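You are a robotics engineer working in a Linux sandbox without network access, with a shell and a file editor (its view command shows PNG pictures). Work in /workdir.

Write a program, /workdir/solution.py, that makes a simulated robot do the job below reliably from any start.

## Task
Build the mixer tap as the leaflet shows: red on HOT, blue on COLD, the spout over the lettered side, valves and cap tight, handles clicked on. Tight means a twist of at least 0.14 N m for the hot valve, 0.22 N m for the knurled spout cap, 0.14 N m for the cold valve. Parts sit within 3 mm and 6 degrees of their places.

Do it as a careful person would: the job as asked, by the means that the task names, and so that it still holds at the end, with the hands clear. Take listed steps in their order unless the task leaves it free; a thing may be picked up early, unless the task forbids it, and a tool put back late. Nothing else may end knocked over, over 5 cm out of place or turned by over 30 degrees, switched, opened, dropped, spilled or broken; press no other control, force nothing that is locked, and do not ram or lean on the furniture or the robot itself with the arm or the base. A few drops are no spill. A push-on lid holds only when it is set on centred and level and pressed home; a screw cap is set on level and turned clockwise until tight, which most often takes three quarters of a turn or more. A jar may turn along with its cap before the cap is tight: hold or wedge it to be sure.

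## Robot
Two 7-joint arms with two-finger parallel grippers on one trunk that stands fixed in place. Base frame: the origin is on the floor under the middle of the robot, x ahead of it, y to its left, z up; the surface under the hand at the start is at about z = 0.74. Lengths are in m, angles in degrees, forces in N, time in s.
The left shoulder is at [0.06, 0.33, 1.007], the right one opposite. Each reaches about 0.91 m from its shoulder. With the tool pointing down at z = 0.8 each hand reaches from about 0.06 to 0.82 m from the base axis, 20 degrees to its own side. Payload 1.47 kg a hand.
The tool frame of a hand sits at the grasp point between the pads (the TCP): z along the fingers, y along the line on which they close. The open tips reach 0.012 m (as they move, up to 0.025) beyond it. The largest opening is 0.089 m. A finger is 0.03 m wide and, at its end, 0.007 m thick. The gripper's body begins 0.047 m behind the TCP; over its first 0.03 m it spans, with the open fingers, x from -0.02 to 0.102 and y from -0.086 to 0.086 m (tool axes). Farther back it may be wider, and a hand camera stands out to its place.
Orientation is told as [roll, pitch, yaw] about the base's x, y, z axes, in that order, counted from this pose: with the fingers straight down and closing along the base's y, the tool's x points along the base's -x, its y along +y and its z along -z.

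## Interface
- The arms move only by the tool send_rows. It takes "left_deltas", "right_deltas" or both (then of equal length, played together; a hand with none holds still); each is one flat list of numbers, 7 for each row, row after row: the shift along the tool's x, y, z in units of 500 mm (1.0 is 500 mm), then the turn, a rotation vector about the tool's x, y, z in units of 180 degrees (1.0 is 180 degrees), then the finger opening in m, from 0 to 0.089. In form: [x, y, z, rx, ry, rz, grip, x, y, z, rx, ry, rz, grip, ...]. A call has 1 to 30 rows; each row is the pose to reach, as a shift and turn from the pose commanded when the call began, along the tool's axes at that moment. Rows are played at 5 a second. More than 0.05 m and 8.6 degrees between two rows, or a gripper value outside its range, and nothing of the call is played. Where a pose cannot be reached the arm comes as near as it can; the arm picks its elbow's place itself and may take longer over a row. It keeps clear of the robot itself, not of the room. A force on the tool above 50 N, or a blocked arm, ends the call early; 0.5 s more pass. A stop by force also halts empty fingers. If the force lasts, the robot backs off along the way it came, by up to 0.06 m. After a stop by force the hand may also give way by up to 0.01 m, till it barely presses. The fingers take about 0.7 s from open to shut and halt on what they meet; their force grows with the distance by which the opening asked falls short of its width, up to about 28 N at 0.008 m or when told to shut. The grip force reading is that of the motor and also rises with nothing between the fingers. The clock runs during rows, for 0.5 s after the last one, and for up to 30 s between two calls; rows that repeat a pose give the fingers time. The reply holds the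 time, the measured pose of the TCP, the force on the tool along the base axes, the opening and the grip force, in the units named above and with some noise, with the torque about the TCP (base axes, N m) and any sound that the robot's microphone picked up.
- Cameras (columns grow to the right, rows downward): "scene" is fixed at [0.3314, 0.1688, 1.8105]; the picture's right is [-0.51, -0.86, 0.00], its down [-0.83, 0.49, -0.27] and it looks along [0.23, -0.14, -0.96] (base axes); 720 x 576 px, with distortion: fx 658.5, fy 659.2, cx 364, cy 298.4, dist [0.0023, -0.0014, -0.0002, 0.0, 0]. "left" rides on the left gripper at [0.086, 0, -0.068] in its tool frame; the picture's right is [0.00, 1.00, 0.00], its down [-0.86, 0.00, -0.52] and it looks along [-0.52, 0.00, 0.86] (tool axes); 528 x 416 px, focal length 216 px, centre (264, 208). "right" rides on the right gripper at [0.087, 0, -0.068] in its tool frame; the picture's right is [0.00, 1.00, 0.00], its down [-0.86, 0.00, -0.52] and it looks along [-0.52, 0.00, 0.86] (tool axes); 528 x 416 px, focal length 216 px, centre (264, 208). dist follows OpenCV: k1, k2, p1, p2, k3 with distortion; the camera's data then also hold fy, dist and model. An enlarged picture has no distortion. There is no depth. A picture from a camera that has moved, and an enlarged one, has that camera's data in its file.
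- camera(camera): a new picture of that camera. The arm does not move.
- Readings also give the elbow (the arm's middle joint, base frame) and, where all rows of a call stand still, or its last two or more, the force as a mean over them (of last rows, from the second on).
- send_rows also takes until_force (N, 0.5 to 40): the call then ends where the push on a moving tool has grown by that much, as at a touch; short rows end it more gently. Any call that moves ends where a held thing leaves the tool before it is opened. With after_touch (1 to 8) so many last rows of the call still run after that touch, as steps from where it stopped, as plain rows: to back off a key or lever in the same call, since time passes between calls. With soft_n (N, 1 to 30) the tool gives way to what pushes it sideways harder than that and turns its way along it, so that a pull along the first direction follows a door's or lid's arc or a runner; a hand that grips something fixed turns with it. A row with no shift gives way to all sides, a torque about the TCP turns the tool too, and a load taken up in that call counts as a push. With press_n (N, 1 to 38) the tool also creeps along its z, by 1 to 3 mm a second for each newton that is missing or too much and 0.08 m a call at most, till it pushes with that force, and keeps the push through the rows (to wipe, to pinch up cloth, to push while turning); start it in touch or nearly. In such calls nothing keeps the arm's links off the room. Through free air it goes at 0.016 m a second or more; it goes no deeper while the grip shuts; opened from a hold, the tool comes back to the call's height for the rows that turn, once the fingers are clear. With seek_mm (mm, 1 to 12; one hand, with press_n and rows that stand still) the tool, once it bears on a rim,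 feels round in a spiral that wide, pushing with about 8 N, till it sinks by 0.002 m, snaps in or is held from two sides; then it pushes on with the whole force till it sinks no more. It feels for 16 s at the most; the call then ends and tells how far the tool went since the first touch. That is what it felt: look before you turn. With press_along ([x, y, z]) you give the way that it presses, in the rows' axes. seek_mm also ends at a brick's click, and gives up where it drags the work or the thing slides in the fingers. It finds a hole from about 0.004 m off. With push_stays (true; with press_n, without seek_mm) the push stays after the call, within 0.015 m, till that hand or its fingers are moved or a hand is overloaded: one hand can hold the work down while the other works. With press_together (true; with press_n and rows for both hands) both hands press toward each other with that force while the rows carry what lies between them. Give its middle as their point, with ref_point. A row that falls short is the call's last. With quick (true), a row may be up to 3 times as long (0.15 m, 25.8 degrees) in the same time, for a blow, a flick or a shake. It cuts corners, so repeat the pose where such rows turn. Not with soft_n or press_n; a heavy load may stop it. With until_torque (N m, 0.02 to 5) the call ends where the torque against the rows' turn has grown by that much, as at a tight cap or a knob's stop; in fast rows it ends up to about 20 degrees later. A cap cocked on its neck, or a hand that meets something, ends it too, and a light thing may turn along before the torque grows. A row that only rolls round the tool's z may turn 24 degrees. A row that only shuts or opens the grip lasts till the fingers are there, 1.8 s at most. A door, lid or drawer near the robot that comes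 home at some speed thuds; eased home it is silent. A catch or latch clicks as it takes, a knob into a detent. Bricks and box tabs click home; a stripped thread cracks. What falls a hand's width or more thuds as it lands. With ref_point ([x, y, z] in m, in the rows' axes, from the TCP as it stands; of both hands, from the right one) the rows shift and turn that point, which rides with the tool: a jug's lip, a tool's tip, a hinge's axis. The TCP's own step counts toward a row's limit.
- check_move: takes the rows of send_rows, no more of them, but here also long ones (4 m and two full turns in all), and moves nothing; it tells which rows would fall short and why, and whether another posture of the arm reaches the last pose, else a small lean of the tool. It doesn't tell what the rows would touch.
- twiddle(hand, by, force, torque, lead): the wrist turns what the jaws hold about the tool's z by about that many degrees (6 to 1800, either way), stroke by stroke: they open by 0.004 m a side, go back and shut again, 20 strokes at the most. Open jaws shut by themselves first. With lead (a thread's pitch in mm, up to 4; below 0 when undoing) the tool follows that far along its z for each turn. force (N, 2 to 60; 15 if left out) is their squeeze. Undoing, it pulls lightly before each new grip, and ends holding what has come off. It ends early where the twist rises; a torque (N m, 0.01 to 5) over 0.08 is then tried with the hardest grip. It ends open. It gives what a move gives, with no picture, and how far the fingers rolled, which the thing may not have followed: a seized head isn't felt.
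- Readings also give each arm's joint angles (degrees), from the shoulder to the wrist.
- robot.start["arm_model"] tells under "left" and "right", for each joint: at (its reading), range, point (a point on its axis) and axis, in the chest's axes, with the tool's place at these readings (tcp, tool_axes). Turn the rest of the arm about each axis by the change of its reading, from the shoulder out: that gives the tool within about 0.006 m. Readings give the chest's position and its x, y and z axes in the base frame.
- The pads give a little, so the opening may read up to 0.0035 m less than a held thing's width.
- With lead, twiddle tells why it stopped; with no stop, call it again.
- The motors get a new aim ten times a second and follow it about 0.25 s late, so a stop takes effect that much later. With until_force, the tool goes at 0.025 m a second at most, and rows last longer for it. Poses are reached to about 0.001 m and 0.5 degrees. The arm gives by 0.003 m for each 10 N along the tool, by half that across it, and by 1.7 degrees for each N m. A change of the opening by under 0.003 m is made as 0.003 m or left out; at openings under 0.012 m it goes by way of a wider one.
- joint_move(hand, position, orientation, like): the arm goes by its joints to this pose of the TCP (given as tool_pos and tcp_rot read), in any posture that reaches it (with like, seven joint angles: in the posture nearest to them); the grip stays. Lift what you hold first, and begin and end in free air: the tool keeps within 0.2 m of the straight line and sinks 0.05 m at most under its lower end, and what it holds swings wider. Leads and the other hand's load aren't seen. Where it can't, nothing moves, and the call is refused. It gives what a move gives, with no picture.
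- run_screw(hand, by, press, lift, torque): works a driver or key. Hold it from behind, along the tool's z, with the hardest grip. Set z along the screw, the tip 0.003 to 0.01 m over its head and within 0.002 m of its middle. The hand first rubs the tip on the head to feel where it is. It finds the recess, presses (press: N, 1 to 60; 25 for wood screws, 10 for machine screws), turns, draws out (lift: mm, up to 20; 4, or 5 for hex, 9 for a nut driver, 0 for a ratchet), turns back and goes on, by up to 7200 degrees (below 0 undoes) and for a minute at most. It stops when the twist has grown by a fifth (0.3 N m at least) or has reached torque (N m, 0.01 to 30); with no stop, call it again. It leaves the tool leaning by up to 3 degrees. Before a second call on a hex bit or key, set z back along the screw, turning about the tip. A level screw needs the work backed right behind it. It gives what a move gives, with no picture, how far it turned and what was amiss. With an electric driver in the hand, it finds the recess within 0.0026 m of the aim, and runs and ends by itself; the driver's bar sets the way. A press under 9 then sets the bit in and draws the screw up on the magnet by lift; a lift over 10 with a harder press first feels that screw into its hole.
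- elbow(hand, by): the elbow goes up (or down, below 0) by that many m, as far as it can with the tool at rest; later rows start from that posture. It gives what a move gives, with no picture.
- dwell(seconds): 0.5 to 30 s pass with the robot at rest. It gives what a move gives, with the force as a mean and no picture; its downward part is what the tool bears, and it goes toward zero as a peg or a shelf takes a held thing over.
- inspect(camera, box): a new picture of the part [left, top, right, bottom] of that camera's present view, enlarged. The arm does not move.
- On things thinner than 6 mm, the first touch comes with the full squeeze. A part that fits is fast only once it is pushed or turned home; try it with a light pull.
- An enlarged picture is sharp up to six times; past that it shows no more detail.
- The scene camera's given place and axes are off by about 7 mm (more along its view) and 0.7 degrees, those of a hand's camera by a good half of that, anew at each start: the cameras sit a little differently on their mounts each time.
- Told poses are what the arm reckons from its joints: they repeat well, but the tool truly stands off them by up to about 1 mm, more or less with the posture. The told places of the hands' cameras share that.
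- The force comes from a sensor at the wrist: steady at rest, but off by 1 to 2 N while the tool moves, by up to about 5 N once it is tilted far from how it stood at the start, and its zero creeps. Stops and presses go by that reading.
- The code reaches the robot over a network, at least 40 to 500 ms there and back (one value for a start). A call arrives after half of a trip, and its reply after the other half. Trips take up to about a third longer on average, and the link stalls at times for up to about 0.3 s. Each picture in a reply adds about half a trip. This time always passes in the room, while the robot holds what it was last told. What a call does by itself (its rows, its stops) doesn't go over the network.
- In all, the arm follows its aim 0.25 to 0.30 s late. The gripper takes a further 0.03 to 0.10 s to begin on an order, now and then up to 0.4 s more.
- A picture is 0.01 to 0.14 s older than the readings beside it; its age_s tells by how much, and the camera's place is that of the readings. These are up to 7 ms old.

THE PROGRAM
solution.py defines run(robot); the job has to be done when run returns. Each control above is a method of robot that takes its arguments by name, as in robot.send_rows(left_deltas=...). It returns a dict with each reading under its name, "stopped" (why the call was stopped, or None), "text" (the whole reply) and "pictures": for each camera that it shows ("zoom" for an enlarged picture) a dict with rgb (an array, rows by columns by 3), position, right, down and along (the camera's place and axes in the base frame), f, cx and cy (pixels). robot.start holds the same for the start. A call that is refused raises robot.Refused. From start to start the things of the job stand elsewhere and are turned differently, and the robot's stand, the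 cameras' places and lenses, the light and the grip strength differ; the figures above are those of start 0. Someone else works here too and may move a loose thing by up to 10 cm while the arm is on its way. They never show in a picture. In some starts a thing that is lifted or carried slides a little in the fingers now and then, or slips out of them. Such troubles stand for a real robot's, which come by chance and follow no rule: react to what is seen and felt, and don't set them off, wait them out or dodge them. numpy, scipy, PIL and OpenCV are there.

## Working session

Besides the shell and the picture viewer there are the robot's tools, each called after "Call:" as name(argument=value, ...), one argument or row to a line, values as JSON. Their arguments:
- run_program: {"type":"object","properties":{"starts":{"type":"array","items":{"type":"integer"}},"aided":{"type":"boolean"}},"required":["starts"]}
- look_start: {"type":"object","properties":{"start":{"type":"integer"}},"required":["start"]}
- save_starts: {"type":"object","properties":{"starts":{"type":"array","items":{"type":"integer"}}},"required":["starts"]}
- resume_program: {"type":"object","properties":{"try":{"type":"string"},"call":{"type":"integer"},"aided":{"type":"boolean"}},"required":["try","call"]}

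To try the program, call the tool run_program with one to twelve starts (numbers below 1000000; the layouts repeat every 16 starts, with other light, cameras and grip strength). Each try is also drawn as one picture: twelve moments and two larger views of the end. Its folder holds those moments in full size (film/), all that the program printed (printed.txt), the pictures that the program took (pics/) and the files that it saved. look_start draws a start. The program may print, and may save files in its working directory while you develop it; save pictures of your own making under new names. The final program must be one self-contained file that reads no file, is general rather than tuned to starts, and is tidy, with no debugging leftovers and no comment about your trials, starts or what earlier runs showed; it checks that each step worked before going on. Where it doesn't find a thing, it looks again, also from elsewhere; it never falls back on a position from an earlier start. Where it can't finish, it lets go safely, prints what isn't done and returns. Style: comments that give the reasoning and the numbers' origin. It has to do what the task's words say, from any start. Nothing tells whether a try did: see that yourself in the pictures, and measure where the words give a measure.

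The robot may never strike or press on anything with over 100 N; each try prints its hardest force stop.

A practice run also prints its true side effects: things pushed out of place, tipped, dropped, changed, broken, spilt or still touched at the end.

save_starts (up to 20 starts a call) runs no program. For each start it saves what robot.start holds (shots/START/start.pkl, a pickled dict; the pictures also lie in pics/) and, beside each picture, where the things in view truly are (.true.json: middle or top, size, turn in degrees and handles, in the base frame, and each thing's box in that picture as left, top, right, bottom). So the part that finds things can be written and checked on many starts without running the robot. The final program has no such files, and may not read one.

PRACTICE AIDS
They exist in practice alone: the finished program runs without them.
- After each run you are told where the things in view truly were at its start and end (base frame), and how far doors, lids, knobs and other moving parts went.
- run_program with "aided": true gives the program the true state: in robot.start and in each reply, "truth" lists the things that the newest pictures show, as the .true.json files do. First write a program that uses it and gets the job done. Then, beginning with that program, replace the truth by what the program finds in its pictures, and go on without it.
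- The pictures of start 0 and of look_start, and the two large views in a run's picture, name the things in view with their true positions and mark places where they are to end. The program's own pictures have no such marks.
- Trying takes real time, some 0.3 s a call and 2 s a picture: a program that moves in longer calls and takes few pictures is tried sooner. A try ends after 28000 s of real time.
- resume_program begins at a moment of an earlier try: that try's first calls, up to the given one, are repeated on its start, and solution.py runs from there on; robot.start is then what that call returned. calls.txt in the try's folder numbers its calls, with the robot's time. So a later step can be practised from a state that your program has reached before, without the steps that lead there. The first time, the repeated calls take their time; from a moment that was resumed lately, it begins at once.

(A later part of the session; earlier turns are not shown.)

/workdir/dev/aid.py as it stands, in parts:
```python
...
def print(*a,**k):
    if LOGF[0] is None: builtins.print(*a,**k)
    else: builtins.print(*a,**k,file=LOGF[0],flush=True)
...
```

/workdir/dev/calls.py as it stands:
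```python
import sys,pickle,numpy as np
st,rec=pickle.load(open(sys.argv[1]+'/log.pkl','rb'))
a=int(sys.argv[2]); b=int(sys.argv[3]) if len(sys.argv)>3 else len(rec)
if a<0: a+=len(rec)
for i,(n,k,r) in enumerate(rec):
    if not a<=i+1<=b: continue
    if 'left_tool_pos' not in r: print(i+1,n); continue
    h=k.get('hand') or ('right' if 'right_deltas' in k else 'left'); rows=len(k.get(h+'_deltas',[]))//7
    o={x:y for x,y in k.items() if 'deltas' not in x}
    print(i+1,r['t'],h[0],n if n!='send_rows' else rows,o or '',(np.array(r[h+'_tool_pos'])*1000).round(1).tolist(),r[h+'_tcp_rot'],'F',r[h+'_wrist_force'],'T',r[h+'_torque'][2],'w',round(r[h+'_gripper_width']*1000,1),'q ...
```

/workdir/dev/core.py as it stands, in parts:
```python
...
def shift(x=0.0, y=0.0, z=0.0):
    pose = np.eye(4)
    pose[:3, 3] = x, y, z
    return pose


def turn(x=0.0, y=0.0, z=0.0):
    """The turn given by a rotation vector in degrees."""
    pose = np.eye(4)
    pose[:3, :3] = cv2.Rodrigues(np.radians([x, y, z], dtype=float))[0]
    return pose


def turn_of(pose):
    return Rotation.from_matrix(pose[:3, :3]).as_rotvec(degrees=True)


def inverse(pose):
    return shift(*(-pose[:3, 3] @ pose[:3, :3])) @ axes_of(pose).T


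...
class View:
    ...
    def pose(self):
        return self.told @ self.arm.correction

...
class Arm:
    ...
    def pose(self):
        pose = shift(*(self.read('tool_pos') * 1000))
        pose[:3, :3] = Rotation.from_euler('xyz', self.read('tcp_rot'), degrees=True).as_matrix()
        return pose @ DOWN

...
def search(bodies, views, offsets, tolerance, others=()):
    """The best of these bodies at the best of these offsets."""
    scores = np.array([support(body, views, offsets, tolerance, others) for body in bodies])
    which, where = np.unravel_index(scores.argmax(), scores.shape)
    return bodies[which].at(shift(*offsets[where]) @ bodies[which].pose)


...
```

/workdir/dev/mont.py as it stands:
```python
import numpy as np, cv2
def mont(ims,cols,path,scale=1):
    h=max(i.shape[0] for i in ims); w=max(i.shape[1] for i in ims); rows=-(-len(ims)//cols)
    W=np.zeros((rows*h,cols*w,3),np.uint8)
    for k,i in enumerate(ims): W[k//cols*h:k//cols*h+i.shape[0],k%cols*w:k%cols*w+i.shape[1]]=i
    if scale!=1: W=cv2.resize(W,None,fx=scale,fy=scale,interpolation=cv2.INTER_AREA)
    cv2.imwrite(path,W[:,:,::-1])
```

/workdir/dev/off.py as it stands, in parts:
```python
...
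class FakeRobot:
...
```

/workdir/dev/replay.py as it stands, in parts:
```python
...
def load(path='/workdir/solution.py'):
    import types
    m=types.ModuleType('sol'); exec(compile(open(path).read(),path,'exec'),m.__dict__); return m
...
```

```bash
cd /workdir; sed -n '/==== spout/,$p' runs/013_start9/log.txt | cut -c1-210
```

```text
==== spout on the post #92 t=170.7
plan left spout None 0 0.0 
plan left spout None 0 0.0 
plan right spout None 0 0.73 (18, 7.0, [-0.0, 0.0], [450.0, 136.0])
   sight #96 spout t[-0.62, 1.16, -0.0] r[-0.0, -0.0, -0.9] 0.67  
#97 {'until_force': 5.0} t=184.4 p=[689.7, -156.1, 779.6] r=[0.4, 0.1, -91.0] F=[0.0, -0.3, -0.1] T=[0.05, 0.01, 0.0] w=32.1 gf=0.0 
#98 grip 0 t=186.0 p=[689.6, -156.1, 779.8] r=[0.4, 0.1, -91.0] F=[-0.6, -0.2, 0.0] T=[0.02, -0.01, 0.03] w=17.7 gf=26.7 
   in_hand #101 spout t[0.29, 0.6, 0.23] r[0.2, -0.2, -0.4] 0.65  
#102 {'until_force': 3} t=193.5 p=[449.8, 93.2, 771.4] r=[0.1, 11.4, -90.3] F=[0.1, -0.1, -2.6] T=[0.05, 0.02, 0.01] w=17.7 gf=27.7 stopped in row 6 (right hand): the force on the tool changed
plan left spout None 0 0.6 (18, 7.0, [11.0, -0.0], [590.0, 206.0])
   sight #108 spout t[-1.29, -1.04, -0.59] r[2.0, -0.0, 0.4] 0.64  
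#109 {'until_force': 5.0} t=209.0 p=[449.3, 94.3, 771.8] r=[2.1, 11.3, -90.2] F=[-0.2, -0.2, 0.1] T=[0.03, -0.04, 0.0] w=32.1 gf=0.1 
#110 grip 0 t=210.4 p=[449.3, 94.3, 771.8] r=[2.1, 11.3, -90.2] F=[0.0, 0.1, 0.1] T=[-0.15, -0.03, 0.01] w=17.7 gf=28.4 
   in_hand #113 spout t[-0.36, 0.17, 0.3] r[0.0, -0.2, -1.5] 0.63  
   see_deck #113 deck t[0.17, -0.23, -0.0] r[0.0, 0.0, 0.1] 0.75  
#114 {'until_force': 5.0} t=220.3 p=[566.6, 176.9, 825.9] r=[0.0, 0.3, -127.4] F=[0.1, -0.2, 1.1] T=[0.05, -0.14, -0.02] w=17.7 gf=27.8 
   see_deck #118 deck t[-0.01, -0.21, -0.0] r[0.0, 0.0, -0.0] 0.76  
   look_on #118 spout t[0.14, 0.72, -1.77] r[0.0, 2.4, 0.8] 0.72  => t[-0.05, 0.87, 0.58] r[1.8, 2.0, -89.6]
==== cap on the post #118 t=224.9
plan left cap None 0 1.0 (38, 7.0, [-0.0, -0.0], [590.0, 205.0])
   sight #120 cap t[0.49, 7.18, 0.0] r[-0.0, -0.0, 0.0] 0.7  
#121 {'until_force': 5.0} t=233.6 p=[679.4, 596.1, 770.9] r=[-0.4, 0.1, -90.2] F=[-0.3, 0.0, 0.0] T=[0.0, -0.05, -0.02] w=51.9 gf=0.1 
#122 grip 0 t=235.0 p=[679.3, 596.3, 771.3] r=[-0.4, 0.1, -90.2] F=[0.1, 0.1, 0.0] T=[0.02, -0.06, -0.02] w=37.5 gf=28.8 
   in_hand #125 cap t[1.96, 0.77, 0.49] r[-0.3, -0.0, 0.0] 0.5  
   see_deck #125 deck t[0.11, 0.32, 0.0] r[0.0, 0.0, -0.0] 0.69  
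#126 {'until_force': 5.0} t=243.4 p=[589.2, 205.4, 872.6] r=[-0.3, 0.7, -128.7] F=[-0.2, -0.1, -0.5] T=[0.02, -0.04, -0.01] w=37.5 gf=27.8 stopped in row 6 (left hand): the force on the tool changed 
#127 {'press_n': 9} t=245.8 p=[588.9, 205.6, 865.8] r=[-0.3, 0.7, -128.7] F=[-4.3, 1.2, 6.9] T=[0.07, 0.11, 0.0] w=37.5 gf=27.5 
   see_deck #131 deck t[-0.42, -0.29, 0.0] r[0.0, -0.0, -0.1] 0.65  
   look_on #131 cap t[-0.38, -1.17, -1.0] r[-1.2, -0.2, -0.1] 0.56  => t[0.15, -0.69, 3.01] r[-0.9, -0.2, -0.0]
#133 {'until_force': 5.0} t=257.5 p=[589.9, 205.9, 864.1] r=[-0.2, 0.0, -68.4] F=[-0.2, -0.1, 0.2] T=[0.01, -0.05, -0.01] w=51.9 gf=0.1 
#134 grip 0 t=259.5 p=[589.8, 205.8, 864.3] r=[-0.2, 0.0, -68.4] F=[-0.1, 0.0, 0.3] T=[-0.01, -0.04, -0.01] w=37.5 gf=28.1 
#135 {'until_torque': 0.132, 'press_n': 4} t=265.9 p=[590.2, 207.0, 863.3] r=[0.0, -0.2, 31.7] F=[-0.6, 2.1, 3.9] T=[-0.01, -0.03, 0.02] w=37.5 gf=28.1 
#138 grip 0 t=273.4 p=[590.5, 205.1, 861.9] r=[-0.1, -0.3, -58.3] F=[2.3, 1.1, 0.3] T=[0.05, -0.09, -0.03] w=37.5 gf=28.0 
#139 {'until_torque': 0.132} t=280.4 p=[591.3, 207.7, 861.1] r=[0.0, -0.3, 31.7] F=[2.8, 4.7, 0.2] T=[0.26, -0.17, 0.01] w=37.5 gf=27.8 
#142 grip 0 t=288.6 p=[591.2, 203.9, 864.5] r=[-0.2, -0.3, -58.1] F=[7.0, 2.1, 0.1] T=[0.01, -0.1, 0.0] w=38.1 gf=28.2 
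#143 {'until_torque': 0.132} t=297.4 p=[592.1, 208.3, 863.2] r=[0.2, -0.2, 31.8] F=[5.6, 7.2, 0.4] T=[0.21, -0.16, 0.01] w=38.1 gf=28.4 
#146 grip 0 t=305.0 p=[591.8, 203.0, 865.0] r=[0.0, -0.8, -57.7] F=[10.5, 4.0, 0.2] T=[0.06, -0.2, -0.04] w=38.1 gf=28.0 
#147 {'until_torque': 0.132} t=313.4 p=[590.3, 207.1, 863.7] r=[-0.1, -0.2, 31.8] F=[4.4, 9.6, 3.0] T=[0.19, -0.08, -0.04] w=37.5 gf=26.1 
#150 grip 0 t=321.4 p=[592.2, 202.3, 863.8] r=[-0.1, -0.7, -58.2] F=[13.6, 4.1, 0.2] T=[0.01, -0.36, -0.11] w=37.5 gf=28.3 
#151 {'until_torque': 0.132} t=331.0 p=[592.4, 208.2, 862.6] r=[0.0, -0.3, 32.5] F=[11.0, 11.8, 0.4] T=[0.35, -0.17, 0.01] w=37.5 gf=27.7 
#154 grip 0 t=338.6 p=[591.4, 202.3, 865.0] r=[-0.2, -0.8, -58.1] F=[14.5, 6.5, 0.2] T=[0.15, -0.28, -0.09] w=38.1 gf=27.7 
#155 {'until_torque': 0.132} t=347.4 p=[589.7, 207.0, 863.0] r=[0.0, 0.1, 32.5] F=[9.7, 13.0, 2.8] T=[0.16, -0.23, 0.07] w=37.2 gf=28.2 
#158 grip 0 t=354.8 p=[592.0, 198.3, 864.9] r=[0.0, -0.7, -58.5] F=[17.3, 4.2, 0.0] T=[0.08, -0.39, -0.15] w=37.5 gf=28.0 
#159 {'until_torque': 0.132} t=357.7 p=[583.2, 200.9, 863.6] r=[-0.3, -0.8, -136.0] F=[-1.8, 0.2, 1.1] T=[0.03, -0.04, 0.03] w=37.5 gf=27.8 stopped in row 9 (left hand): the torque grew by the amount 
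#162 grip 0 t=362.9 p=[589.9, 204.8, 863.4] r=[-0.1, 0.0, -61.0] F=[0.0, -0.2, 0.1] T=[0.0, -0.14, -0.02] w=37.5 gf=27.6 
#163 wind t=364.5 p=[589.8, 204.8, 863.4] r=[-0.1, 0.0, -62.6] F=[-1.5, 0.1, 1.2] T=[0.07, 0.05, -0.04] w=37.5 gf=27.4 
#164 wind t=366.1 p=[589.8, 204.7, 863.4] r=[-0.1, 0.0, -64.1] F=[-2.2, -2.4, 0.3] T=[0.05, -0.19, 0.02] w=37.5 gf=27.2 
#165 wind t=367.7 p=[589.8, 204.7, 863.4] r=[-0.1, 0.0, -65.7] F=[-3.1, -2.5, 1.3] T=[0.04, -0.07, 0.0] w=37.5 gf=27.6 
#166 wind t=369.3 p=[589.7, 204.7, 863.4] r=[-0.1, -0.1, -67.0] F=[-0.8, -3.3, 0.4] T=[0.02, -0.08, -0.02] w=37.5 gf=28.0 
#167 wind t=370.9 p=[589.7, 204.7, 863.4] r=[-0.1, -0.1, -68.6] F=[-0.7, -3.3, -0.1] T=[0.01, 0.03, -0.03] w=37.5 gf=27.6 
#168 wind t=372.5 p=[589.6, 204.7, 863.4] r=[-0.1, -0.1, -70.1] F=[-2.5, -3.1, 1.3] T=[0.0, 0.15, -0.03] w=37.5 gf=28.0 
#169 wind t=374.1 p=[589.6, 204.7, 863.4] r=[-0.1, -0.1, -71.4] F=[-3.2, -2.7, 1.4] T=[0.03, -0.05, 0.0] w=37.5 gf=28.2 
#170 wind t=375.7 p=[589.4, 204.6, 863.0] r=[-0.1, -0.1, -73.2] F=[-1.8, -2.8, 0.0] T=[-0.04, -0.19, 0.02] w=37.5 gf=27.9 
#171 {'until_torque': 0.132} t=379.6 p=[588.6, 206.8, 862.6] r=[0.2, -0.5, 147.2] F=[0.4, -2.2, 0.0] T=[-0.14, 0.01, -0.2] w=37.5 gf=26.3 stopped in row 16 (left hand): the torque grew by the amount
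#174 grip 0 t=385.9 p=[589.9, 204.8, 863.4] r=[-0.1, 0.1, -62.7] F=[0.4, -0.7, 0.1] T=[0.24, -0.23, 0.08] w=37.2 gf=27.2 
#175 wind t=387.5 p=[589.9, 204.8, 863.4] r=[-0.1, 0.1, -63.9] F=[-0.4, -0.5, 0.3] T=[0.15, -0.03, 0.21] w=37.2 gf=27.3 
#176 wind t=389.1 p=[589.8, 204.8, 863.3] r=[-0.1, 0.1, -65.3] F=[0.6, -0.2, 0.0] T=[0.11, -0.09, 0.25] w=37.2 gf=27.8 
#177 wind t=390.8 p=[589.8, 204.7, 863.3] r=[-0.1, 0.1, -66.8] F=[-0.5, -0.5, 0.1] T=[-0.14, 0.05, 0.07] w=37.2 gf=27.1 
#178 wind t=392.4 p=[589.7, 204.8, 863.3] r=[-0.1, 0.0, -68.1] F=[-0.8, -2.4, -0.1] T=[0.06, 0.13, 0.35] w=37.2 gf=27.6 
   see_deck #181 deck t[-0.11, 0.16, -0.0] r[-0.0, 0.0, 0.1] 0.7  
   look_on #181 cap t[-0.77, 1.0, -2.23] r[1.6, 0.8, -0.0] 0.61  => t[-0.61, 0.45, 0.77] r[0.8, 0.6, -0.2]
The tap is built.
```

```bash
cd /workdir; sed -n '/==== spout/,$p' runs/013_start4/log.txt | grep -v '^plan' | cut -c1-190 | head -60
```

```text
==== spout on the post #524 t=982.2
   sight #528 spout t[0.22, -0.49, -0.0] r[0.0, -0.0, -0.0] 0.7  
#529 {'until_force': 5.0} t=994.9 p=[750.6, -147.2, 780.3] r=[-0.2, -0.1, -90.1] F=[-0.8, -0.4, 0.0] T=[0.06, -0.11, 0.01] w=32.0 gf=0.0 
#530 grip 0 t=996.1 p=[750.8, -147.1, 780.5] r=[0.1, 0.2, -89.7] F=[-1.6, -0.7, -0.1] T=[0.08, -0.13, 0.02] w=17.6 gf=27.3 
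   in_hand #533 spout t[-0.13, 0.81, 0.15] r[-0.3, -0.3, 0.2] 0.65  
#534 {'until_force': 3} t=1002.9 p=[490.3, 93.0, 772.2] r=[0.6, 11.6, -88.0] F=[-0.9, -0.5, -2.1] T=[0.1, -0.14, -0.03] w=17.6 gf=27.8 stopped in row 6 (right hand): the force on the tool ch
   sight #540 spout t[2.89, 0.74, -0.7] r[-0.4, -1.5, -0.6] 0.6  
#541 {'until_force': 5.0} t=1017.2 p=[492.5, 90.8, 769.9] r=[-0.3, 10.0, -88.8] F=[-0.2, 0.0, 0.1] T=[0.02, -0.04, -0.03] w=32.0 gf=0.1 
#542 grip 0 t=1018.4 p=[492.4, 90.7, 769.9] r=[-0.3, 9.9, -88.8] F=[-0.6, -0.3, 0.2] T=[0.03, -0.04, 0.0] w=17.6 gf=28.6 
   in_hand #546 spout t[0.07, -0.7, 3.52] r[-1.5, -2.2, -1.0] 0.64  
   see_deck #546 deck t[-0.86, -0.24, -0.0] r[0.0, 0.0, 0.0] 0.58  
   in_hand #548 spout t[0.02, 0.05, -0.47] r[-0.1, 0.7, -0.2] 0.69  
   see_deck #548 deck t[-0.1, 0.1, -0.0] r[0.0, -0.0, 0.0] 0.6  
#549 {'until_force': 5.0} t=1033.9 p=[662.9, 202.9, 864.5] r=[1.9, 1.9, 58.2] F=[0.2, 1.0, -1.7] T=[0.0, -0.05, -0.02] w=17.6 gf=27.7 stopped in row 10 (left hand): the force on the tool cha
#550 {'press_n': 9} t=1036.1 p=[663.0, 203.4, 845.4] r=[1.9, 1.6, 58.5] F=[2.2, 2.4, -1.4] T=[0.09, -0.13, 0.01] w=17.6 gf=27.8 
   in_hand #552 spout t[-1.19, -0.25, -2.3] r[-0.1, 3.3, 0.3] 0.65  
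   see_deck #555 deck t[0.13, -0.08, 0.0] r[0.0, 0.0, 0.0] 0.59  
   look_on #555 spout t[1.42, -0.13, -5.99] r[-0.0, -1.3, -0.3] 0.58  => t[0.11, -0.8, 15.68] r[1.8, 1.4, -90.0]
spout on the post: no room for the hand at the spout.
   see_deck #559 deck t[0.97, 0.09, 0.0] r[0.0, -0.0, -0.1] 0.63  
   look_on #559 spout t[-0.0, -0.0, -0.0] r[0.0, 0.0, 0.0] 0.45 FAIL 
survey #599 leaf[864,230,871] tray[704,512,747] tray[705,-111,747] peg[750,-227,754] peg[751,-226,755] peg[751,-226,754] coll[630,508,749] coll[632,-106,749] cap[725,599,756] spou[747,192,79
spout on the post: no way to grip the spout.
   see_deck #601 deck t[0.1, 0.65, 0.0] r[-0.0, 0.0, -0.1] 0.63  
   look_on #601 spout t[0.12, 1.11, 17.15] r[1.9, -0.5, 2.3] 0.46  => t[0.29, -0.59, 16.69] r[1.9, -0.5, 2.4]
   see_deck #602 deck t[0.02, 0.01, 0.0] r[-0.0, 0.0, -0.0] 0.65  
   look_on #602 spout t[0.03, 1.59, -0.62] r[0.0, 0.4, 1.7] 0.48  => t[0.07, -0.63, 16.48] r[1.9, -0.1, 4.1]
spout on the post: no room for the hand at the spout.
   see_deck #606 deck t[-0.09, -0.07, 0.0] r[0.0, -0.0, -0.0] 0.64  
   look_on #606 spout t[0.0, -0.0, -0.0] r[0.0, 0.0, 0.0] 0.45 FAIL 
survey #646 leaf[864,230,871] tray[704,512,747] tray[704,-112,747] peg[750,-227,754] peg[751,-226,755] peg[751,-226,754] coll[630,508,749] coll[631,-105,749] spou[580,-462,759]93 cap[725,599
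spout on the post: no way to grip the spout.
   see_deck #648 deck t[0.33, 0.37, -0.0] r[0.0, 0.0, -0.1] 0.64  
   look_on #648 spout t[0.0, 0.0, -0.0] r[0.0, 0.0, 0.0] 0.44 FAIL 
survey #688 leaf[864,230,871] tray[704,512,747] tray[705,-111,747] peg[750,-227,754] peg[751,-226,755] peg[751,-226,754] coll[630,508,749] coll[632,-105,749] cap[725,599,756] spou[716,119,80
spout on the post: no way to grip the spout.
   see_deck #690 deck t[0.16, 0.91, -0.0] r[0.0, 0.0, -0.1] 0.63  
   look_on #690 spout t[0.0, 0.0, -0.0] r[0.0, 0.0, 0.0] 0.45 FAIL 
survey #730 leaf[864,230,871] tray[705,512,747] tray[705,-111,747] peg[750,-227,754] peg[751,-226,755] peg[751,-226,754] coll[630,508,749] coll[631,-105,749] peg[701,266,783] cap[725,599,756
spout on the post: no way to grip the spout.
Not done: spout on the post, cap on the post.
```

View /workdir/runs/013_start2/film.png

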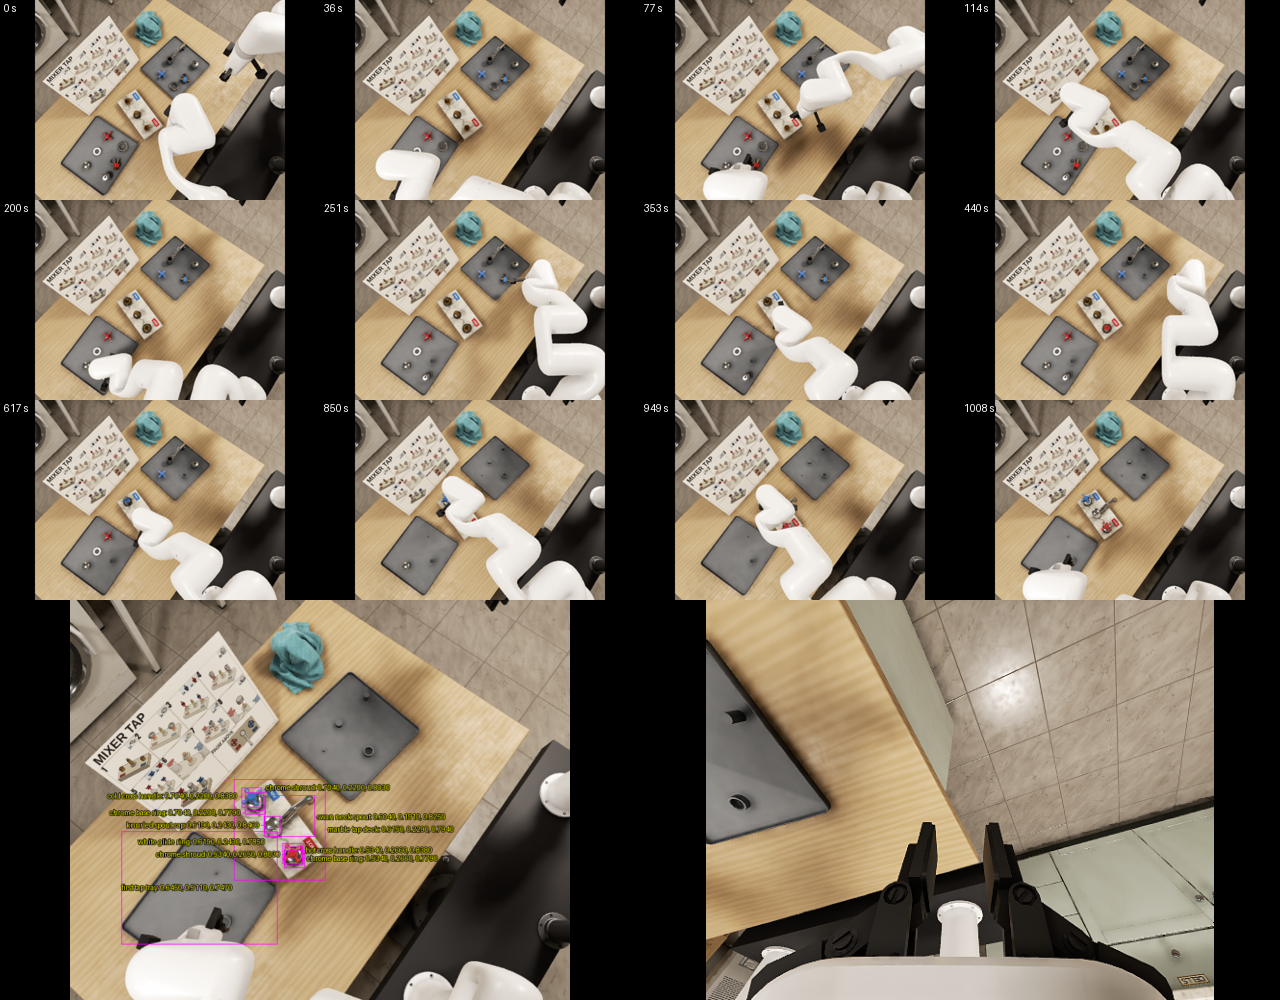

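```bash
cd /workdir; python3 dev/calls.py runs/013_start9 132 163 | cut -c1-200; python3 - <<'EOF'
import pickle
st,rec=pickle.load(open('/workdir/runs/013_start9/log.pkl','rb'))
print(st['arm_model']['left']['range']); print(rec[153][2]['text'])
EOF
```

```text
132 254.3 l 10  [589.7, 205.7, 908.2] [-0.2, 0.0, -68.4] F [0.0, -0.1, 0.2] T -0.01 w 51.9 q [7, 17, 7, 105, -2, 58, 126] 
133 257.5 l 12 {'until_force': 5.0} [589.9, 205.9, 864.1] [-0.2, 0.0, -68.4] F [-0.2, -0.1, 0.2] T -0.01 w 51.9 q [8, 21, 6, 108, -3, 52, 127] 
134 259.5 l 2  [589.8, 205.8, 864.3] [-0.2, 0.0, -68.4] F [-0.1, 0.0, 0.3] T -0.01 w 37.5 q [8, 21, 6, 108, -3, 52, 127] 
135 265.9 l 26 {'until_torque': 0.132, 'press_n': 4} [590.2, 207.0, 863.3] [0.0, -0.2, 31.7] F [-0.6, 2.1, 3.9] T 0.02 w 37.5 q [-26, 27, 44, 107, -23, 55, -120] 
136 267.7 l 2  [590.2, 207.0, 863.3] [0.0, -0.2, 31.6] F [-0.4, -0.1, 0.1] T -0.01 w 48.0 q [-26, 27, 44, 107, -23, 55, -120] 
137 272.0 l 17  [589.1, 204.3, 861.6] [-0.2, -0.2, -58.4] F [-0.3, -0.4, 0.1] T -0.02 w 48.0 q [12, 21, 1, 108, 0, 51, 135] 
138 273.4 l 2  [590.5, 205.1, 861.9] [-0.1, -0.3, -58.3] F [2.3, 1.1, 0.3] T -0.03 w 37.5 q [12, 21, 1, 108, 0, 51, 135] 
139 280.4 l 27 {'until_torque': 0.132} [591.3, 207.7, 861.1] [0.0, -0.3, 31.7] F [2.8, 4.7, 0.2] T 0.01 w 37.5 q [-25, 27, 43, 107, -23, 54, -120] 
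140 282.7 l 2  [591.3, 207.7, 861.1] [0.1, -0.3, 31.2] F [-0.3, -0.1, 0.2] T -0.02 w 48.0 q [-25, 27, 43, 107, -23, 54, -120] 
141 286.9 l 17  [587.9, 201.9, 863.4] [-0.5, -0.4, -58.4] F [-0.2, -0.3, 0.0] T -0.01 w 48.0 q [15, 20, -2, 108, 2, 52, 134] 
142 288.6 l 2  [591.2, 203.9, 864.5] [-0.2, -0.3, -58.1] F [7.0, 2.1, 0.1] T 0.0 w 38.1 q [15, 21, -2, 108, 1, 52, 134] 
143 297.4 l 28 {'until_torque': 0.132} [592.1, 208.3, 863.2] [0.2, -0.2, 31.8] F [5.6, 7.2, 0.4] T 0.01 w 38.1 q [-24, 27, 42, 107, -22, 55, -120] 
144 299.2 l 2  [592.1, 208.4, 863.2] [0.2, -0.2, 31.7] F [-0.4, -0.2, 0.3] T -0.01 w 48.3 q [-24, 27, 42, 107, -22, 54, -120] 
145 303.4 l 17  [587.9, 199.4, 863.7] [-0.4, -0.2, -58.2] F [2.6, 0.3, -0.4] T -0.06 w 48.9 q [16, 20, -2, 108, 2, 52, 134] 
146 305.0 l 2  [591.8, 203.0, 865.0] [0.0, -0.8, -57.7] F [10.5, 4.0, 0.2] T -0.04 w 38.1 q [16, 20, -3, 108, 2, 51, 134] 
147 313.4 l 28 {'until_torque': 0.132} [590.3, 207.1, 863.7] [-0.1, -0.2, 31.8] F [4.4, 9.6, 3.0] T -0.04 w 37.5 q [-24, 26, 42, 108, -22, 54, -121] 
148 315.2 l 2  [590.2, 207.2, 863.7] [-0.1, -0.2, 32.0] F [-0.4, -0.1, 0.1] T -0.01 w 47.7 q [-24, 26, 42, 108, -22, 54, -120] 
149 319.4 l 17  [587.9, 198.6, 862.7] [-0.7, -0.6, -58.4] F [5.4, 0.8, -0.9] T -0.09 w 48.9 q [16, 21, -3, 108, 2, 52, 134] 
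150 321.4 l 2  [592.2, 202.3, 863.8] [-0.1, -0.7, -58.2] F [13.6, 4.1, 0.2] T -0.11 w 37.5 q [16, 21, -3, 108, 2, 51, 134] 
151 331.0 l 28 {'until_torque': 0.132} [592.4, 208.2, 862.6] [0.0, -0.3, 32.5] F [11.0, 11.8, 0.4] T 0.01 w 37.5 q [-23, 26, 41, 107, -22, 54, -120] 
152 332.8 l 2  [592.1, 207.7, 862.5] [0.0, -0.4, 32.8] F [-0.5, -0.2, 0.0] T -0.02 w 47.7 q [-23, 26, 41, 107, -22, 54, -120] 
153 337.0 l 17  [587.9, 198.0, 863.1] [-0.5, -0.5, -58.6] F [9.9, 2.7, -2.5] T -0.13 w 49.5 q [16, 20, -3, 108, 2, 51, 134] 
154 338.6 l 2  [591.4, 202.3, 865.0] [-0.2, -0.8, -58.1] F [14.5, 6.5, 0.2] T -0.09 w 38.1 q [16, 20, -3, 108, 2, 51, 134] 
155 347.4 l 28 {'until_torque': 0.132} [589.7, 207.0, 863.0] [0.0, 0.1, 32.5] F [9.7, 13.0, 2.8] T 0.07 w 37.2 q [-23, 26, 41, 107, -21, 54, -120] 
156 349.2 l 2  [589.7, 207.1, 862.9] [0.0, 0.1, 32.7] F [-0.1, -0.3, 0.3] T -0.02 w 47.7 q [-23, 26, 41, 107, -21, 54, -120] 
157 353.4 l 17  [588.3, 196.4, 862.5] [-0.3, -0.7, -58.8] F [10.5, 2.7, -2.4] T -0.16 w 49.2 q [17, 21, -3, 108, 2, 51, 134] 
158 354.8 l 2  [592.0, 198.3, 864.9] [0.0, -0.7, -58.5] F [17.3, 4.2, 0.0] T -0.15 w 37.5 q [17, 21, -4, 108, 2, 51, 134] 
159 357.7 l 27 {'until_torque': 0.132} [583.2, 200.9, 863.6] [-0.3, -0.8, -136.0] F [-1.8, 0.2, 1.1] T 0.03 w 37.5 q [5, 20, 10, 108, -4, 52, 60] stopped in row 9 (left hand): the torque grew by the a
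160 359.1 l 2  [583.2, 200.9, 863.6] [-0.3, -0.7, -136.1] F [0.0, -0.4, 0.0] T -0.02 w 48.0 q [5, 20, 10, 108, -4, 52, 60] 
161 361.5 l 8  [590.1, 205.0, 863.4] [-0.2, -0.2, -61.0] F [-0.3, -0.2, 0.2] T -0.01 w 48.0 q [15, 21, -2, 108, 1, 52, 131] 
162 362.9 l 2  [589.9, 204.8, 863.4] [-0.1, 0.0, -61.0] F [0.0, -0.2, 0.1] T -0.02 w 37.5 q [15, 21, -2, 108, 1, 52, 132] 
163 364.5 l 4  [589.8, 204.8, 863.4] [-0.1, 0.0, -62.6] F [-1.5, 0.1, 1.2] T -0.04 w 37.5 q [15, 21, -2, 108, 1, 52, 130] 
[[-175.0, 175.0], [-116.0, 118.0], [-175.0, 175.0], [-3.0, 181.0], [-175.0, 175.0], [-95.0, 178.0], [-175.0, 175.0]]
t: 338.6
left_tool_pos: [0.5914, 0.2023, 0.865]
left_tcp_rot: [-0.2, -0.8, -58.1]
left_wrist_force: [14.5, 6.5, 0.2]
left_mean force: [14.19, 5.48, -0.66]
left_torque: [0.15, -0.28, -0.09]
left_gripper_width: 0.0381
left_grasp_force: 27.7
left_joint angles: [16.1, 20.5, -3.1, 107.9, 2.3, 51.2, 133.7]
left_elbow: [0.2069, 0.2909, 1.2632]
right_tool_pos: [0.5119, -0.5188, 0.9996]
right_tcp_rot: [0.1, 0.2, 157.3]
right_wrist_force: [0.1, -0.1, -0.3]
right_mean force: [-0.03, -0.12, -0.26]
right_torque: [0.02, 0.01, -0.01]
right_gripper_width: 0.03
right_grasp_force: 0.1
right_joint angles: [-9.1, 2.6, -13.9, 108.6, 0.6, 68.7, -0.5]
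right_elbow: [0.121, -0.3528, 1.2972]
left joints allow a turn about the tool's z of: [350.0, -50.0]
chest position: [0.0004, 0.0001, 1.0071]
chest axes: [[1.0, 0.0, -0.0004], [0.0, 1.0, -0.0002], [0.0004, 0.0002, 1.0]]
```

```bash
cd /workdir/dev; cat > cmd.py <<'EOF'
from off import *
st,rec=pickle.load(open(f'/workdir/runs/{sys.argv[1]}/log.pkl','rb')); lo,hi=int(sys.argv[2]),int(sys.argv[3])
a=Arm(FakeRobot(st),'left'); C=a.pose
for i,(n,k,r) in enumerate(rec):
    if 'left_tool_pos' not in r: continue
    a.reply=r
    if n=='joint_move' and k['hand']=='left': C=a.pose
    if 'left_deltas' not in k: continue
    d=np.array(k['left_deltas']).reshape(-1,7)[-1]
    C=C@shift(*d[:3]*500)@turn(*d[3:6]*180)
    o=[x for x in k if 'deltas' not in x]
    if lo<=i+1<=hi: print(i+1,len(k['left_deltas'])//7,*o,'STOP' if r['stopped'] else '','meas-cmd',(a.pose-C)[:3,3].round(1),turn_of(a.pose@inverse(C)).round(1),'F',r['left_wrist_force'],'w',round(a.width,1),round(d[6]*1000))
    if r['stopped'] or 'press_n' in k: C=a.pose
EOF
python3 cmd.py 013_start9 104 165
```

```text
107 14  meas-cmd [ 0.8  0.4 -0.5] [ 0.   0.2 -0.1] F [-0.1, 0.1, 0.0] w 32.1 32
109 13 until_force  meas-cmd [ 0.6  0.2 -0.3] [ 0.   0.2 -0.2] F [-0.2, -0.2, 0.1] w 32.1 32
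110 2  meas-cmd [ 0.6  0.2 -0.3] [ 0.   0.2 -0.2] F [0.0, 0.1, 0.1] w 17.7 0
111 3  meas-cmd [ 0.6  0.2 -0.4] [ 0.   0.3 -0.2] F [0.0, -0.2, -2.5] w 17.7 0
112 12  meas-cmd [ 1.1  0.5 -0.6] [-0.  -0.1  0.3] F [-0.1, -0.1, -2.4] w 17.7 0
114 18 until_force  meas-cmd [1.  0.1 1.3] [ 0.1 -0.2 -0.2] F [0.1, -0.2, 1.1] w 17.7 0
115 3  meas-cmd [0.8 0.1 0.4] [ 0.  -0.1 -0.2] F [-0.3, -0.2, 0.7] w 17.7 0
116 2  meas-cmd [ 1.   0.  -0.4] [ 0.  -0.1 -0.2] F [-0.4, 0.1, 0.2] w 30.0 30
117 5  meas-cmd [ 0.6  0.3 -0.4] [ 0.  -0.1 -0.2] F [-0.2, 0.2, -0.3] w 30.0 30
119 15  meas-cmd [ 0.3  0.6 -0.6] [-0.2 -0.1  0.1] F [-0.2, -0.1, 0.1] w 51.9 52
121 13 until_force  meas-cmd [ 1.   0.2 -0.3] [-0.1  0.3 -0.1] F [-0.3, 0.0, 0.0] w 51.9 52
122 2  meas-cmd [0.9 0.4 0.1] [-0.1  0.3 -0.1] F [0.1, 0.1, 0.0] w 37.5 0
123 3  meas-cmd [ 0.8  0.4 -0.6] [-0.1  0.3 -0.1] F [-0.2, -0.1, -1.1] w 37.5 0
124 17  meas-cmd [ 0.2  0.2 -0.1] [-0.1  0.1 -0.2] F [-0.2, -0.1, -0.8] w 37.5 0
126 8 until_force STOP meas-cmd [0.7 0.1 9.7] [ 0.1 -0.2 -0.2] F [-0.2, -0.1, -0.5] w 37.5 0
127 8 press_n  meas-cmd [-0.3  0.2 -6.8] [0. 0. 0.] F [-4.3, 1.2, 6.9] w 37.5 0
128 3  meas-cmd [ 0.6 -0.2 -2.3] [0.1 0.1 0. ] F [-2.7, 0.8, 3.5] w 37.5 0
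129 2  meas-cmd [ 0.5 -0.2 -2.3] [0.1 0.1 0. ] F [-0.2, 0.0, 0.2] w 49.2 50
130 5  meas-cmd [ 0.6 -0.4 -4.4] [0.1 0.1 0. ] F [-0.1, 0.0, 0.2] w 49.2 50
132 10  meas-cmd [ 0.5 -0.1 -4.8] [-0.   0.3  0.2] F [0.0, -0.1, 0.2] w 51.9 52
133 12 until_force  meas-cmd [ 0.3  0.4 -4.3] [-0.1  0.5  0.4] F [-0.2, -0.1, 0.2] w 51.9 52
134 2  meas-cmd [ 0.2  0.3 -4.1] [-0.1  0.5  0.4] F [-0.1, 0.0, 0.3] w 37.5 0
135 26 until_torque press_n  meas-cmd [ 0.6  1.5 -4. ] [0.1 0.1 0.3] F [-0.6, 2.1, 3.9] w 37.5 0
136 2  meas-cmd [0. 0. 0.] [ 0.  -0.  -0.1] F [-0.4, -0.1, 0.1] w 48.0 48
137 17  meas-cmd [-0.7 -1.1 -2. ] [-0.3  0.1 -0.1] F [-0.3, -0.4, 0.1] w 48.0 48
138 2  meas-cmd [ 0.7 -0.3 -1.7] [-0.3 -0.1 -0. ] F [2.3, 1.1, 0.3] w 37.5 0
139 27 until_torque  meas-cmd [ 1.5  2.3 -1.4] [ 0.2 -0.3 -0.1] F [2.8, 4.7, 0.2] w 37.5 0
140 2  meas-cmd [ 1.5  2.3 -1.4] [ 0.2 -0.2 -0.6] F [-0.3, -0.1, 0.2] w 48.0 48
141 17  meas-cmd [-0.5 -1.2 -1.6] [-0.4  0.  -0.2] F [-0.2, -0.3, 0.0] w 48.0 48
142 2  meas-cmd [ 2.8  0.8 -0.5] [-0.1 -0.2  0.1] F [7.0, 2.1, 0.1] w 38.1 0
143 28 until_torque  meas-cmd [ 3.7  5.2 -0.6] [ 0.5 -0.3  0.2] F [5.6, 7.2, 0.4] w 38.1 0
144 2  meas-cmd [ 3.7  5.3 -0.6] [ 0.5 -0.3  0.1] F [-0.4, -0.2, 0.3] w 48.3 48
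145 17  meas-cmd [ 1.8 -0.6 -0.6] [ 0.1 -0.   0.2] F [2.6, 0.3, -0.4] w 48.9 48
146 2  meas-cmd [5.7 3.  0.7] [-0.2 -0.7  0.7] F [10.5, 4.0, 0.2] w 38.1 0
147 28 until_torque  meas-cmd [4.2 7.1 0.6] [ 0.5 -0.5  0.7] F [4.4, 9.6, 3.0] w 37.5 0
148 2  meas-cmd [4.1 7.2 0.6] [ 0.5 -0.5  0.9] F [-0.4, -0.1, 0.1] w 47.7 48
149 17  meas-cmd [ 2.2  0.4 -0.3] [-0.3 -0.2  0.5] F [5.4, 0.8, -0.9] w 48.9 48
150 2  meas-cmd [6.5 4.1 0.8] [-0.1 -0.8  0.7] F [13.6, 4.1, 0.2] w 37.5 0
151 28 until_torque  meas-cmd [ 6.7 10.   0.7] [ 0.7 -0.7  1.4] F [11.0, 11.8, 0.4] w 37.5 0
152 2  meas-cmd [6.4 9.5 0.6] [ 0.8 -0.8  1.7] F [-0.5, -0.2, 0.0] w 47.7 48
153 17  meas-cmd [4.6 2.  0.1] [ 0.1 -0.7  0.3] F [9.9, 2.7, -2.5] w 49.5 48
154 2  meas-cmd [8.1 6.3 2. ] [-0.  -1.1  0.8] F [14.5, 6.5, 0.2] w 38.1 0
155 28 until_torque  meas-cmd [ 6.4 11.   1.1] [ 0.7 -0.7  1.5] F [9.7, 13.0, 2.8] w 37.2 0
156 2  meas-cmd [ 6.4 11.1  1. ] [ 0.7 -0.7  1.7] F [-0.1, -0.3, 0.3] w 47.7 48
157 17  meas-cmd [ 4.9  2.1 -0.1] [-0.1 -0.9  0.2] F [10.5, 2.7, -2.4] w 49.2 48
158 2  meas-cmd [8.6 4.  2.3] [ 0.1 -1.1  0.5] F [17.3, 4.2, 0.0] w 37.5 0
159 27 until_torque STOP meas-cmd [-0.2  6.7  2.1] [  -2.2   -1.5 -167.2] F [-1.8, 0.2, 1.1] w 37.5 0
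160 2  meas-cmd [0. 0. 0.] [ 0.1 -0.1 -0.1] F [0.0, -0.4, 0.0] w 48.0 48
161 8  meas-cmd [ 0.3 -0.4 -0.2] [-0.2  0.   0. ] F [-0.3, -0.2, 0.2] w 48.0 48
162 2  meas-cmd [ 0.1 -0.6 -0.2] [0. 0. 0.] F [0.0, -0.2, 0.1] w 37.5 0
163 4  meas-cmd [-0.  -0.6 -0.2] [ 0.   0.  -0.1] F [-1.5, 0.1, 1.2] w 37.5 0
164 4  meas-cmd [-0.  -0.7 -0.2] [ 0.   0.  -0.1] F [-2.2, -2.4, 0.3] w 37.5 0
165 4  meas-cmd [-0.  -0.7 -0.2] [ 0.   0.  -0.2] F [-3.1, -2.5, 1.3] w 37.5 0
```

```bash
cd /workdir/dev; cat > tw.py <<'EOF'
# tw.py RUN : the strokes and wind-ups of a run, compactly
import sys,re
for run in sys.argv[1:]:
    out=None
    for l in open(f'/workdir/runs/{run}/log.txt'):
        if l.startswith('===='):
            if out: print(out)
            out=(run+' '+l[5:20]) if 'valve' in l or 'cap' in l else None
        elif out and l.startswith('#'):
            T=float(re.search(r'T=\[.*?, .*?, (.*?)\]',l)[1]); yaw=float(re.search(r'r=\[.*?, .*?, (.*?)\]',l)[1])
            if 'until_torque' in l: out+=f" S{yaw:.0f}{'!' if 'stopped' in l else ''}({T*100:.0f})"
            elif ' wind ' in l: out+=f' {T*100:.0f}'
            elif 'grip 0' in l: out+=f' g{yaw:.0f}({T*100:.0f})'
        elif out and 'look_on' in l: out+=' z'+re.search(r'=> t\[.*?, .*?, (.*?)\]',l)[1] if '=>' in l else ' FAIL'
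    if out: print(out)
EOF
python3 tw.py 013_start2 013_start4 013_start7 013_start9; grep -E "^(red|blue|base|shr|gl|sp|cap|Look|Draw).*\.$" /workdir/runs/013_start*/log.txt | cut -c14-150
```

```text
013_start2 red valve on HO g-68(0) g42(1) g-151(0) z4.25 g-106(0) S37(3) g-83(0) S37(4) g-83(-5) S104!(0) g-76(0) 2 3 3 2 2 2 3 2 2 S38(3) g-83(-1) S142!(-3) g-98(-1) 3 2 2 2 3 2 3 2 3 S38(9) g-83(1) S-88!(-14) g-88(1) 14 16 17 17 18 21 22 z-0.18
013_start2 blue valve on C g27(4) g46(0) z3.92 g-91(0) S35(4) g-85(0) S35(3) g-85(-5) S36(1) g-85(-3) S86!(-1) g-94(0) 3 2 2 3 3 2 1 3 2 S35(2) g-85(0) S-174!(-10) g-53(-1) 11 13 14 17 15 17 18 19 21 21 22 z-0.12
013_start2 cap on the post g-60(1) z3.34 g-60(3) S36(4) g-54(3) S36(4) g-54(-1) S36(4) g-53(3) S36(5) g-54(-3) S-81!(-22) g-66(1) 25 12 22 23 11 20 26 30 30 33 36 z-0.41
013_start4 red valve on HO g175(-1) g52(1) z4.31 g-94(0) S28(3) g-92(0) S39!(-3) g-81(-2) 1 1 -1 3 0 1 2 3 3 S27(3) g-93(2) S27(4) g-92(-4) S50!(-3) g-70(-1) 10 9 11 11 13 13 16 18 18 18 24 z-0.08
013_start4 blue valve on C g-85(1) g-131(5) g172(1) z4.39 g-107(0) S33(2) g-87(0) S32(2) g-87(0) S33(1) g-87(-3) S32(2) g-87(-3) S32(2) g-88(-7) S159!(-2) g-81(0) 2 2 3 2 0 2 1 2 3 S149!(-14) g-90(0) 14 15 18 19 20 21 z-0.14
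013_start7 cap on the post g-180(0) z4.55 g-69(0) S32(3) g-58(0) S33(3) g-57(-2) S32(1) g-57(-3) S33(5) g-58(0) S-134!(-5) g-59(1) 9 -1 12 16 4 31 14 35 z1.23
013_start9 cap on the post g-90(-2) z3.01 g-68(-1) S32(2) g-58(-3) S32(1) g-58(0) S32(1) g-58(-4) S32(-4) g-58(-11) S32(1) g-58(-9) S32(7) g-58(-15) S-136!(3) g-61(-2) -4 2 0 -2 -3 -3 0 2 S147!(-20) g-63(8) 21 25 7 35 z0.77
/013_start4/log.txt:base ring on HOT: the base ring cannot be taken from above.
/013_start4/log.txt:base ring on HOT: the deck is not where it was.
/013_start4/log.txt:spout on the post: no room for the hand at the spout.
/013_start4/log.txt:spout on the post: no way to grip the spout.
/013_start4/log.txt:spout on the post: no room for the hand at the spout.
/013_start4/log.txt:spout on the post: no way to grip the spout.
/013_start4/log.txt:spout on the post: no way to grip the spout.
/013_start4/log.txt:spout on the post: no way to grip the spout.
```

```bash
cd /workdir; sed -n '1,/==== base ring on COLD/p' runs/013_start4/log.txt | cut -c1-200 | awk 'NR>3' | head -70; grep -n wind runs/013_start7/log.txt | tail -2 | cut -c1-60
```

```text
==== base ring on HOT #74 t=89.8
plan left base ring None 0 0.0 
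plan left base ring None 0 0.99 (52, 7.0, [0.0, -0.0], [370.0, -100.0])
plan right base ring None 0 0.0 
   sight #76 base ring t[-0.13, -1.1, -0.0] r[0.0, -0.0, 0.0] 0.77  
#77 {'until_force': 5.0} t=126.2 p=[630.8, 422.1, 769.1] r=[0.1, 0.2, -89.7] F=[0.1, 0.2, 0.0] T=[-0.01, -0.01, 0.01] w=66.0 gf=0.0 
#78 grip 0 t=127.9 p=[631.0, 421.9, 769.3] r=[0.3, -0.1, -89.7] F=[-0.4, 0.4, -0.3] T=[0.0, 0.01, 0.01] w=52.0 gf=28.4 
   in_hand #81 base ring t[0.82, -0.06, 0.22] r[-0.1, 0.0, -0.0] 0.74  
#82 {'until_force': 3} t=136.2 p=[370.3, -100.8, 765.2] r=[0.2, 0.0, -144.1] F=[0.1, 0.3, 0.2] T=[-0.04, 0.02, 0.01] w=52.0 gf=27.7 stopped in row 6 (left hand): the force on the tool changed 
plan left base ring None 0 0.0 
plan left base ring None 0 1.0 (52, 7.0, [0.0, 0.0], [370.0, -100.0])
plan right base ring None 0 0.48 (52, 7.0, [0.0, 0.0], [490.0, 100.0])
   sight #86 base ring t[-0.06, 0.21, -0.0] r[0.0, 0.0, -0.0] 0.73  
#87 {'until_force': 5.0} t=143.9 p=[370.9, -100.3, 763.5] r=[-0.3, 0.0, -144.1] F=[-0.1, 0.2, -0.1] T=[-0.03, -0.02, 0.02] w=64.3 gf=0.1 
#88 grip 0 t=145.7 p=[370.9, -100.3, 763.6] r=[-0.3, 0.0, -144.1] F=[-0.1, 0.2, -0.1] T=[-0.03, -0.02, 0.01] w=52.0 gf=28.0 
   in_hand #91 base ring t[-0.2, 0.03, 0.17] r[0.1, 0.1, -0.1] 0.72  
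#92 {'until_force': 3} t=150.1 p=[369.9, -100.8, 763.4] r=[-0.3, 0.0, -144.1] F=[0.1, 0.0, -0.2] T=[-0.01, -0.01, 0.0] w=52.0 gf=27.9 stopped in row 6 (left hand): the force on the tool changed 
plan left base ring None 0 0.0 
plan left base ring None 0 1.0 (52, 7.0, [0.0, 0.0], [370.0, -100.0])
plan right base ring None 0 0.48 (52, 7.0, [0.0, 0.0], [490.0, 100.0])
   sight #96 base ring t[-0.08, -0.03, -0.0] r[0.0, -0.0, 0.0] 0.73  
#97 {'until_force': 5.0} t=157.9 p=[369.2, -100.6, 764.4] r=[-0.2, 0.0, -144.4] F=[0.1, 0.0, 0.0] T=[0.0, 0.01, 0.01] w=64.3 gf=0.0 
#98 grip 0 t=159.7 p=[369.1, -100.6, 764.4] r=[-0.1, 0.0, -144.4] F=[-0.1, 0.2, 0.1] T=[0.0, -0.03, -0.01] w=52.0 gf=27.8 
   in_hand #101 base ring t[-0.5, -0.32, 0.1] r[0.1, 0.0, -0.0] 0.74  
#102 {'until_force': 3} t=164.1 p=[370.2, -100.5, 764.3] r=[-0.2, 0.0, -144.4] F=[0.1, 0.0, -0.1] T=[-0.01, -0.03, 0.0] w=52.0 gf=27.9 stopped in row 6 (left hand): the force on the tool changed 
plan left base ring None 0 0.0 
plan left base ring None 0 1.0 (52, 7.0, [0.0, 0.0], [370.0, -100.0])
plan right base ring None 0 0.48 (52, 7.0, [0.0, 0.0], [490.0, 100.0])
   sight #106 base ring t[0.07, -0.0, 0.0] r[0.0, 0.0, 0.0] 0.73  
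#107 {'until_force': 5.0} t=171.9 p=[370.6, -101.6, 764.6] r=[0.4, -0.1, -143.9] F=[-0.1, 0.2, -0.1] T=[-0.03, -0.03, 0.01] w=64.3 gf=0.1 
#108 grip 0 t=174.0 p=[370.4, -101.3, 764.3] r=[0.4, -0.1, -143.9] F=[-0.2, 0.5, 0.0] T=[-0.07, -0.03, 0.0] w=52.0 gf=28.0 
   in_hand #111 base ring t[1.11, 0.32, 0.24] r[-0.0, -0.0, -0.0] 0.73  
#112 {'until_force': 3} t=178.4 p=[370.2, -100.1, 764.2] r=[0.4, -0.1, -143.9] F=[0.3, 0.1, 0.0] T=[-0.01, 0.02, 0.01] w=52.0 gf=28.0 stopped in row 6 (left hand): the force on the tool changed 
base ring on HOT: the base ring cannot be taken from above.
survey #158 leaf[864,230,871] tray[704,512,747] tray[705,-112,747] peg[750,-227,754] coll[630,508,749] coll[632,-106,749] peg[751,-226,755] glid[725,514,749] shro[631,-190,762] hand[726,-20,758] hand[
#160 {'until_force': 5.0} t=272.7 p=[682.1, 157.1, 809.8] r=[0.2, -0.3, 69.1] F=[-0.3, 0.1, 0.1] T=[-0.02, -0.05, 0.0] w=44.4 gf=0.0 
#161 grip 0 t=274.1 p=[682.0, 157.2, 809.9] r=[0.2, -0.3, 69.1] F=[-0.9, 0.2, 0.7] T=[0.11, 0.15, 0.04] w=21.6 gf=27.9 
plan left base ring None 0 0.78 (52, 7.0, [0.0, -0.0], [720.0, 128.0])
   sight #167 base ring t[0.45, -1.73, -0.0] r[-0.0, 0.0, -0.0] 0.79  
#168 {'until_force': 5.0} t=288.1 p=[631.5, -21.8, 768.0] r=[-0.1, -0.2, 60.0] F=[-0.2, 0.2, -0.1] T=[-0.02, -0.03, -0.01] w=66.4 gf=0.0 
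#169 grip 0 t=289.9 p=[631.5, -22.0, 768.2] r=[-0.2, -0.1, 60.0] F=[-0.5, 0.6, 0.4] T=[0.0, -0.01, 0.02] w=51.6 gf=27.8 
   in_hand #172 base ring t[1.02, -0.77, 0.37] r[0.0, -0.3, 0.0] 0.69  
   see_deck #172 deck t[-0.0, 0.0, 0.0] r[0.0, 0.0, 0.0] 0.28 FAIL 
base ring on HOT: the deck is not where it was.
#175 {'until_force': 3} t=299.7 p=[631.4, -21.0, 768.4] r=[-0.2, 0.0, 59.9] F=[-0.2, 0.3, -0.6] T=[-0.04, -0.03, 0.0] w=51.6 gf=27.9 
   see_deck #179 deck t[-0.0, 0.0, 0.0] r[0.0, 0.0, 0.0] 0.27 FAIL 
   look_on #179 base ring t[-0.0, -0.0, 0.0] r[0.0, 0.0, 0.0] 0.27 FAIL 
survey #219 leaf[864,230,871] tray[705,512,747] tray[705,-111,747] peg[750,-227,754] peg[751,-226,755] coll[630,508,749] coll[631,-105,749] peg[751,-226,754] glid[725,514,749] valv[629,-136,757]90 han
plan left base ring None 0 0.79 (52, 7.0, [0.0, 0.0], [716.0, 123.0])
   sight #221 base ring t[-0.09, -1.53, -0.0] r[0.0, -0.0, -0.0] 0.74  
#222 {'until_force': 5.0} t=385.9 p=[631.7, -20.8, 768.6] r=[0.0, 0.4, -150.0] F=[0.0, 0.5, 0.0] T=[-0.08, -0.01, 0.01] w=66.0 gf=0.0 
#223 grip 0 t=388.1 p=[631.9, -21.1, 768.7] r=[0.0, 0.4, -150.0] F=[-1.0, 1.4, 3.1] T=[-0.11, 0.01, -0.01] w=51.6 gf=27.8 
   in_hand #226 base ring t[-0.39, -0.39, 0.06] r[-0.2, 0.3, 0.0] 0.65  
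   see_deck #226 deck t[-0.0, 1.18, 0.0] r[0.0, 0.0, -0.0] 0.67  
#227 {'until_force': 5.0} t=395.1 p=[716.5, 122.6, 798.1] r=[0.0, 0.4, -137.6] F=[-0.3, 0.4, 2.9] T=[0.01, 0.05, 0.02] w=51.6 gf=27.5 
   see_deck #231 deck t[-0.19, -0.58, 0.0] r[-0.0, 0.0, -0.0] 0.81  
   look_on #231 base ring t[0.39, 0.52, -0.66] r[0.2, -0.3, 0.0] 0.65  => t[-0.24, 0.58, -0.2] r[0.0, -0.1, -134.7]
==== base ring on COLD #231 t=399.1
66:#164 wind t=331.9 p=[586.2, 213.0, 863.7] r=[0.0, -0.1, -
67:#165 wind t=333.3 p=[586.2, 213.0, 863.7] r=[0.0, -0.1, -
```

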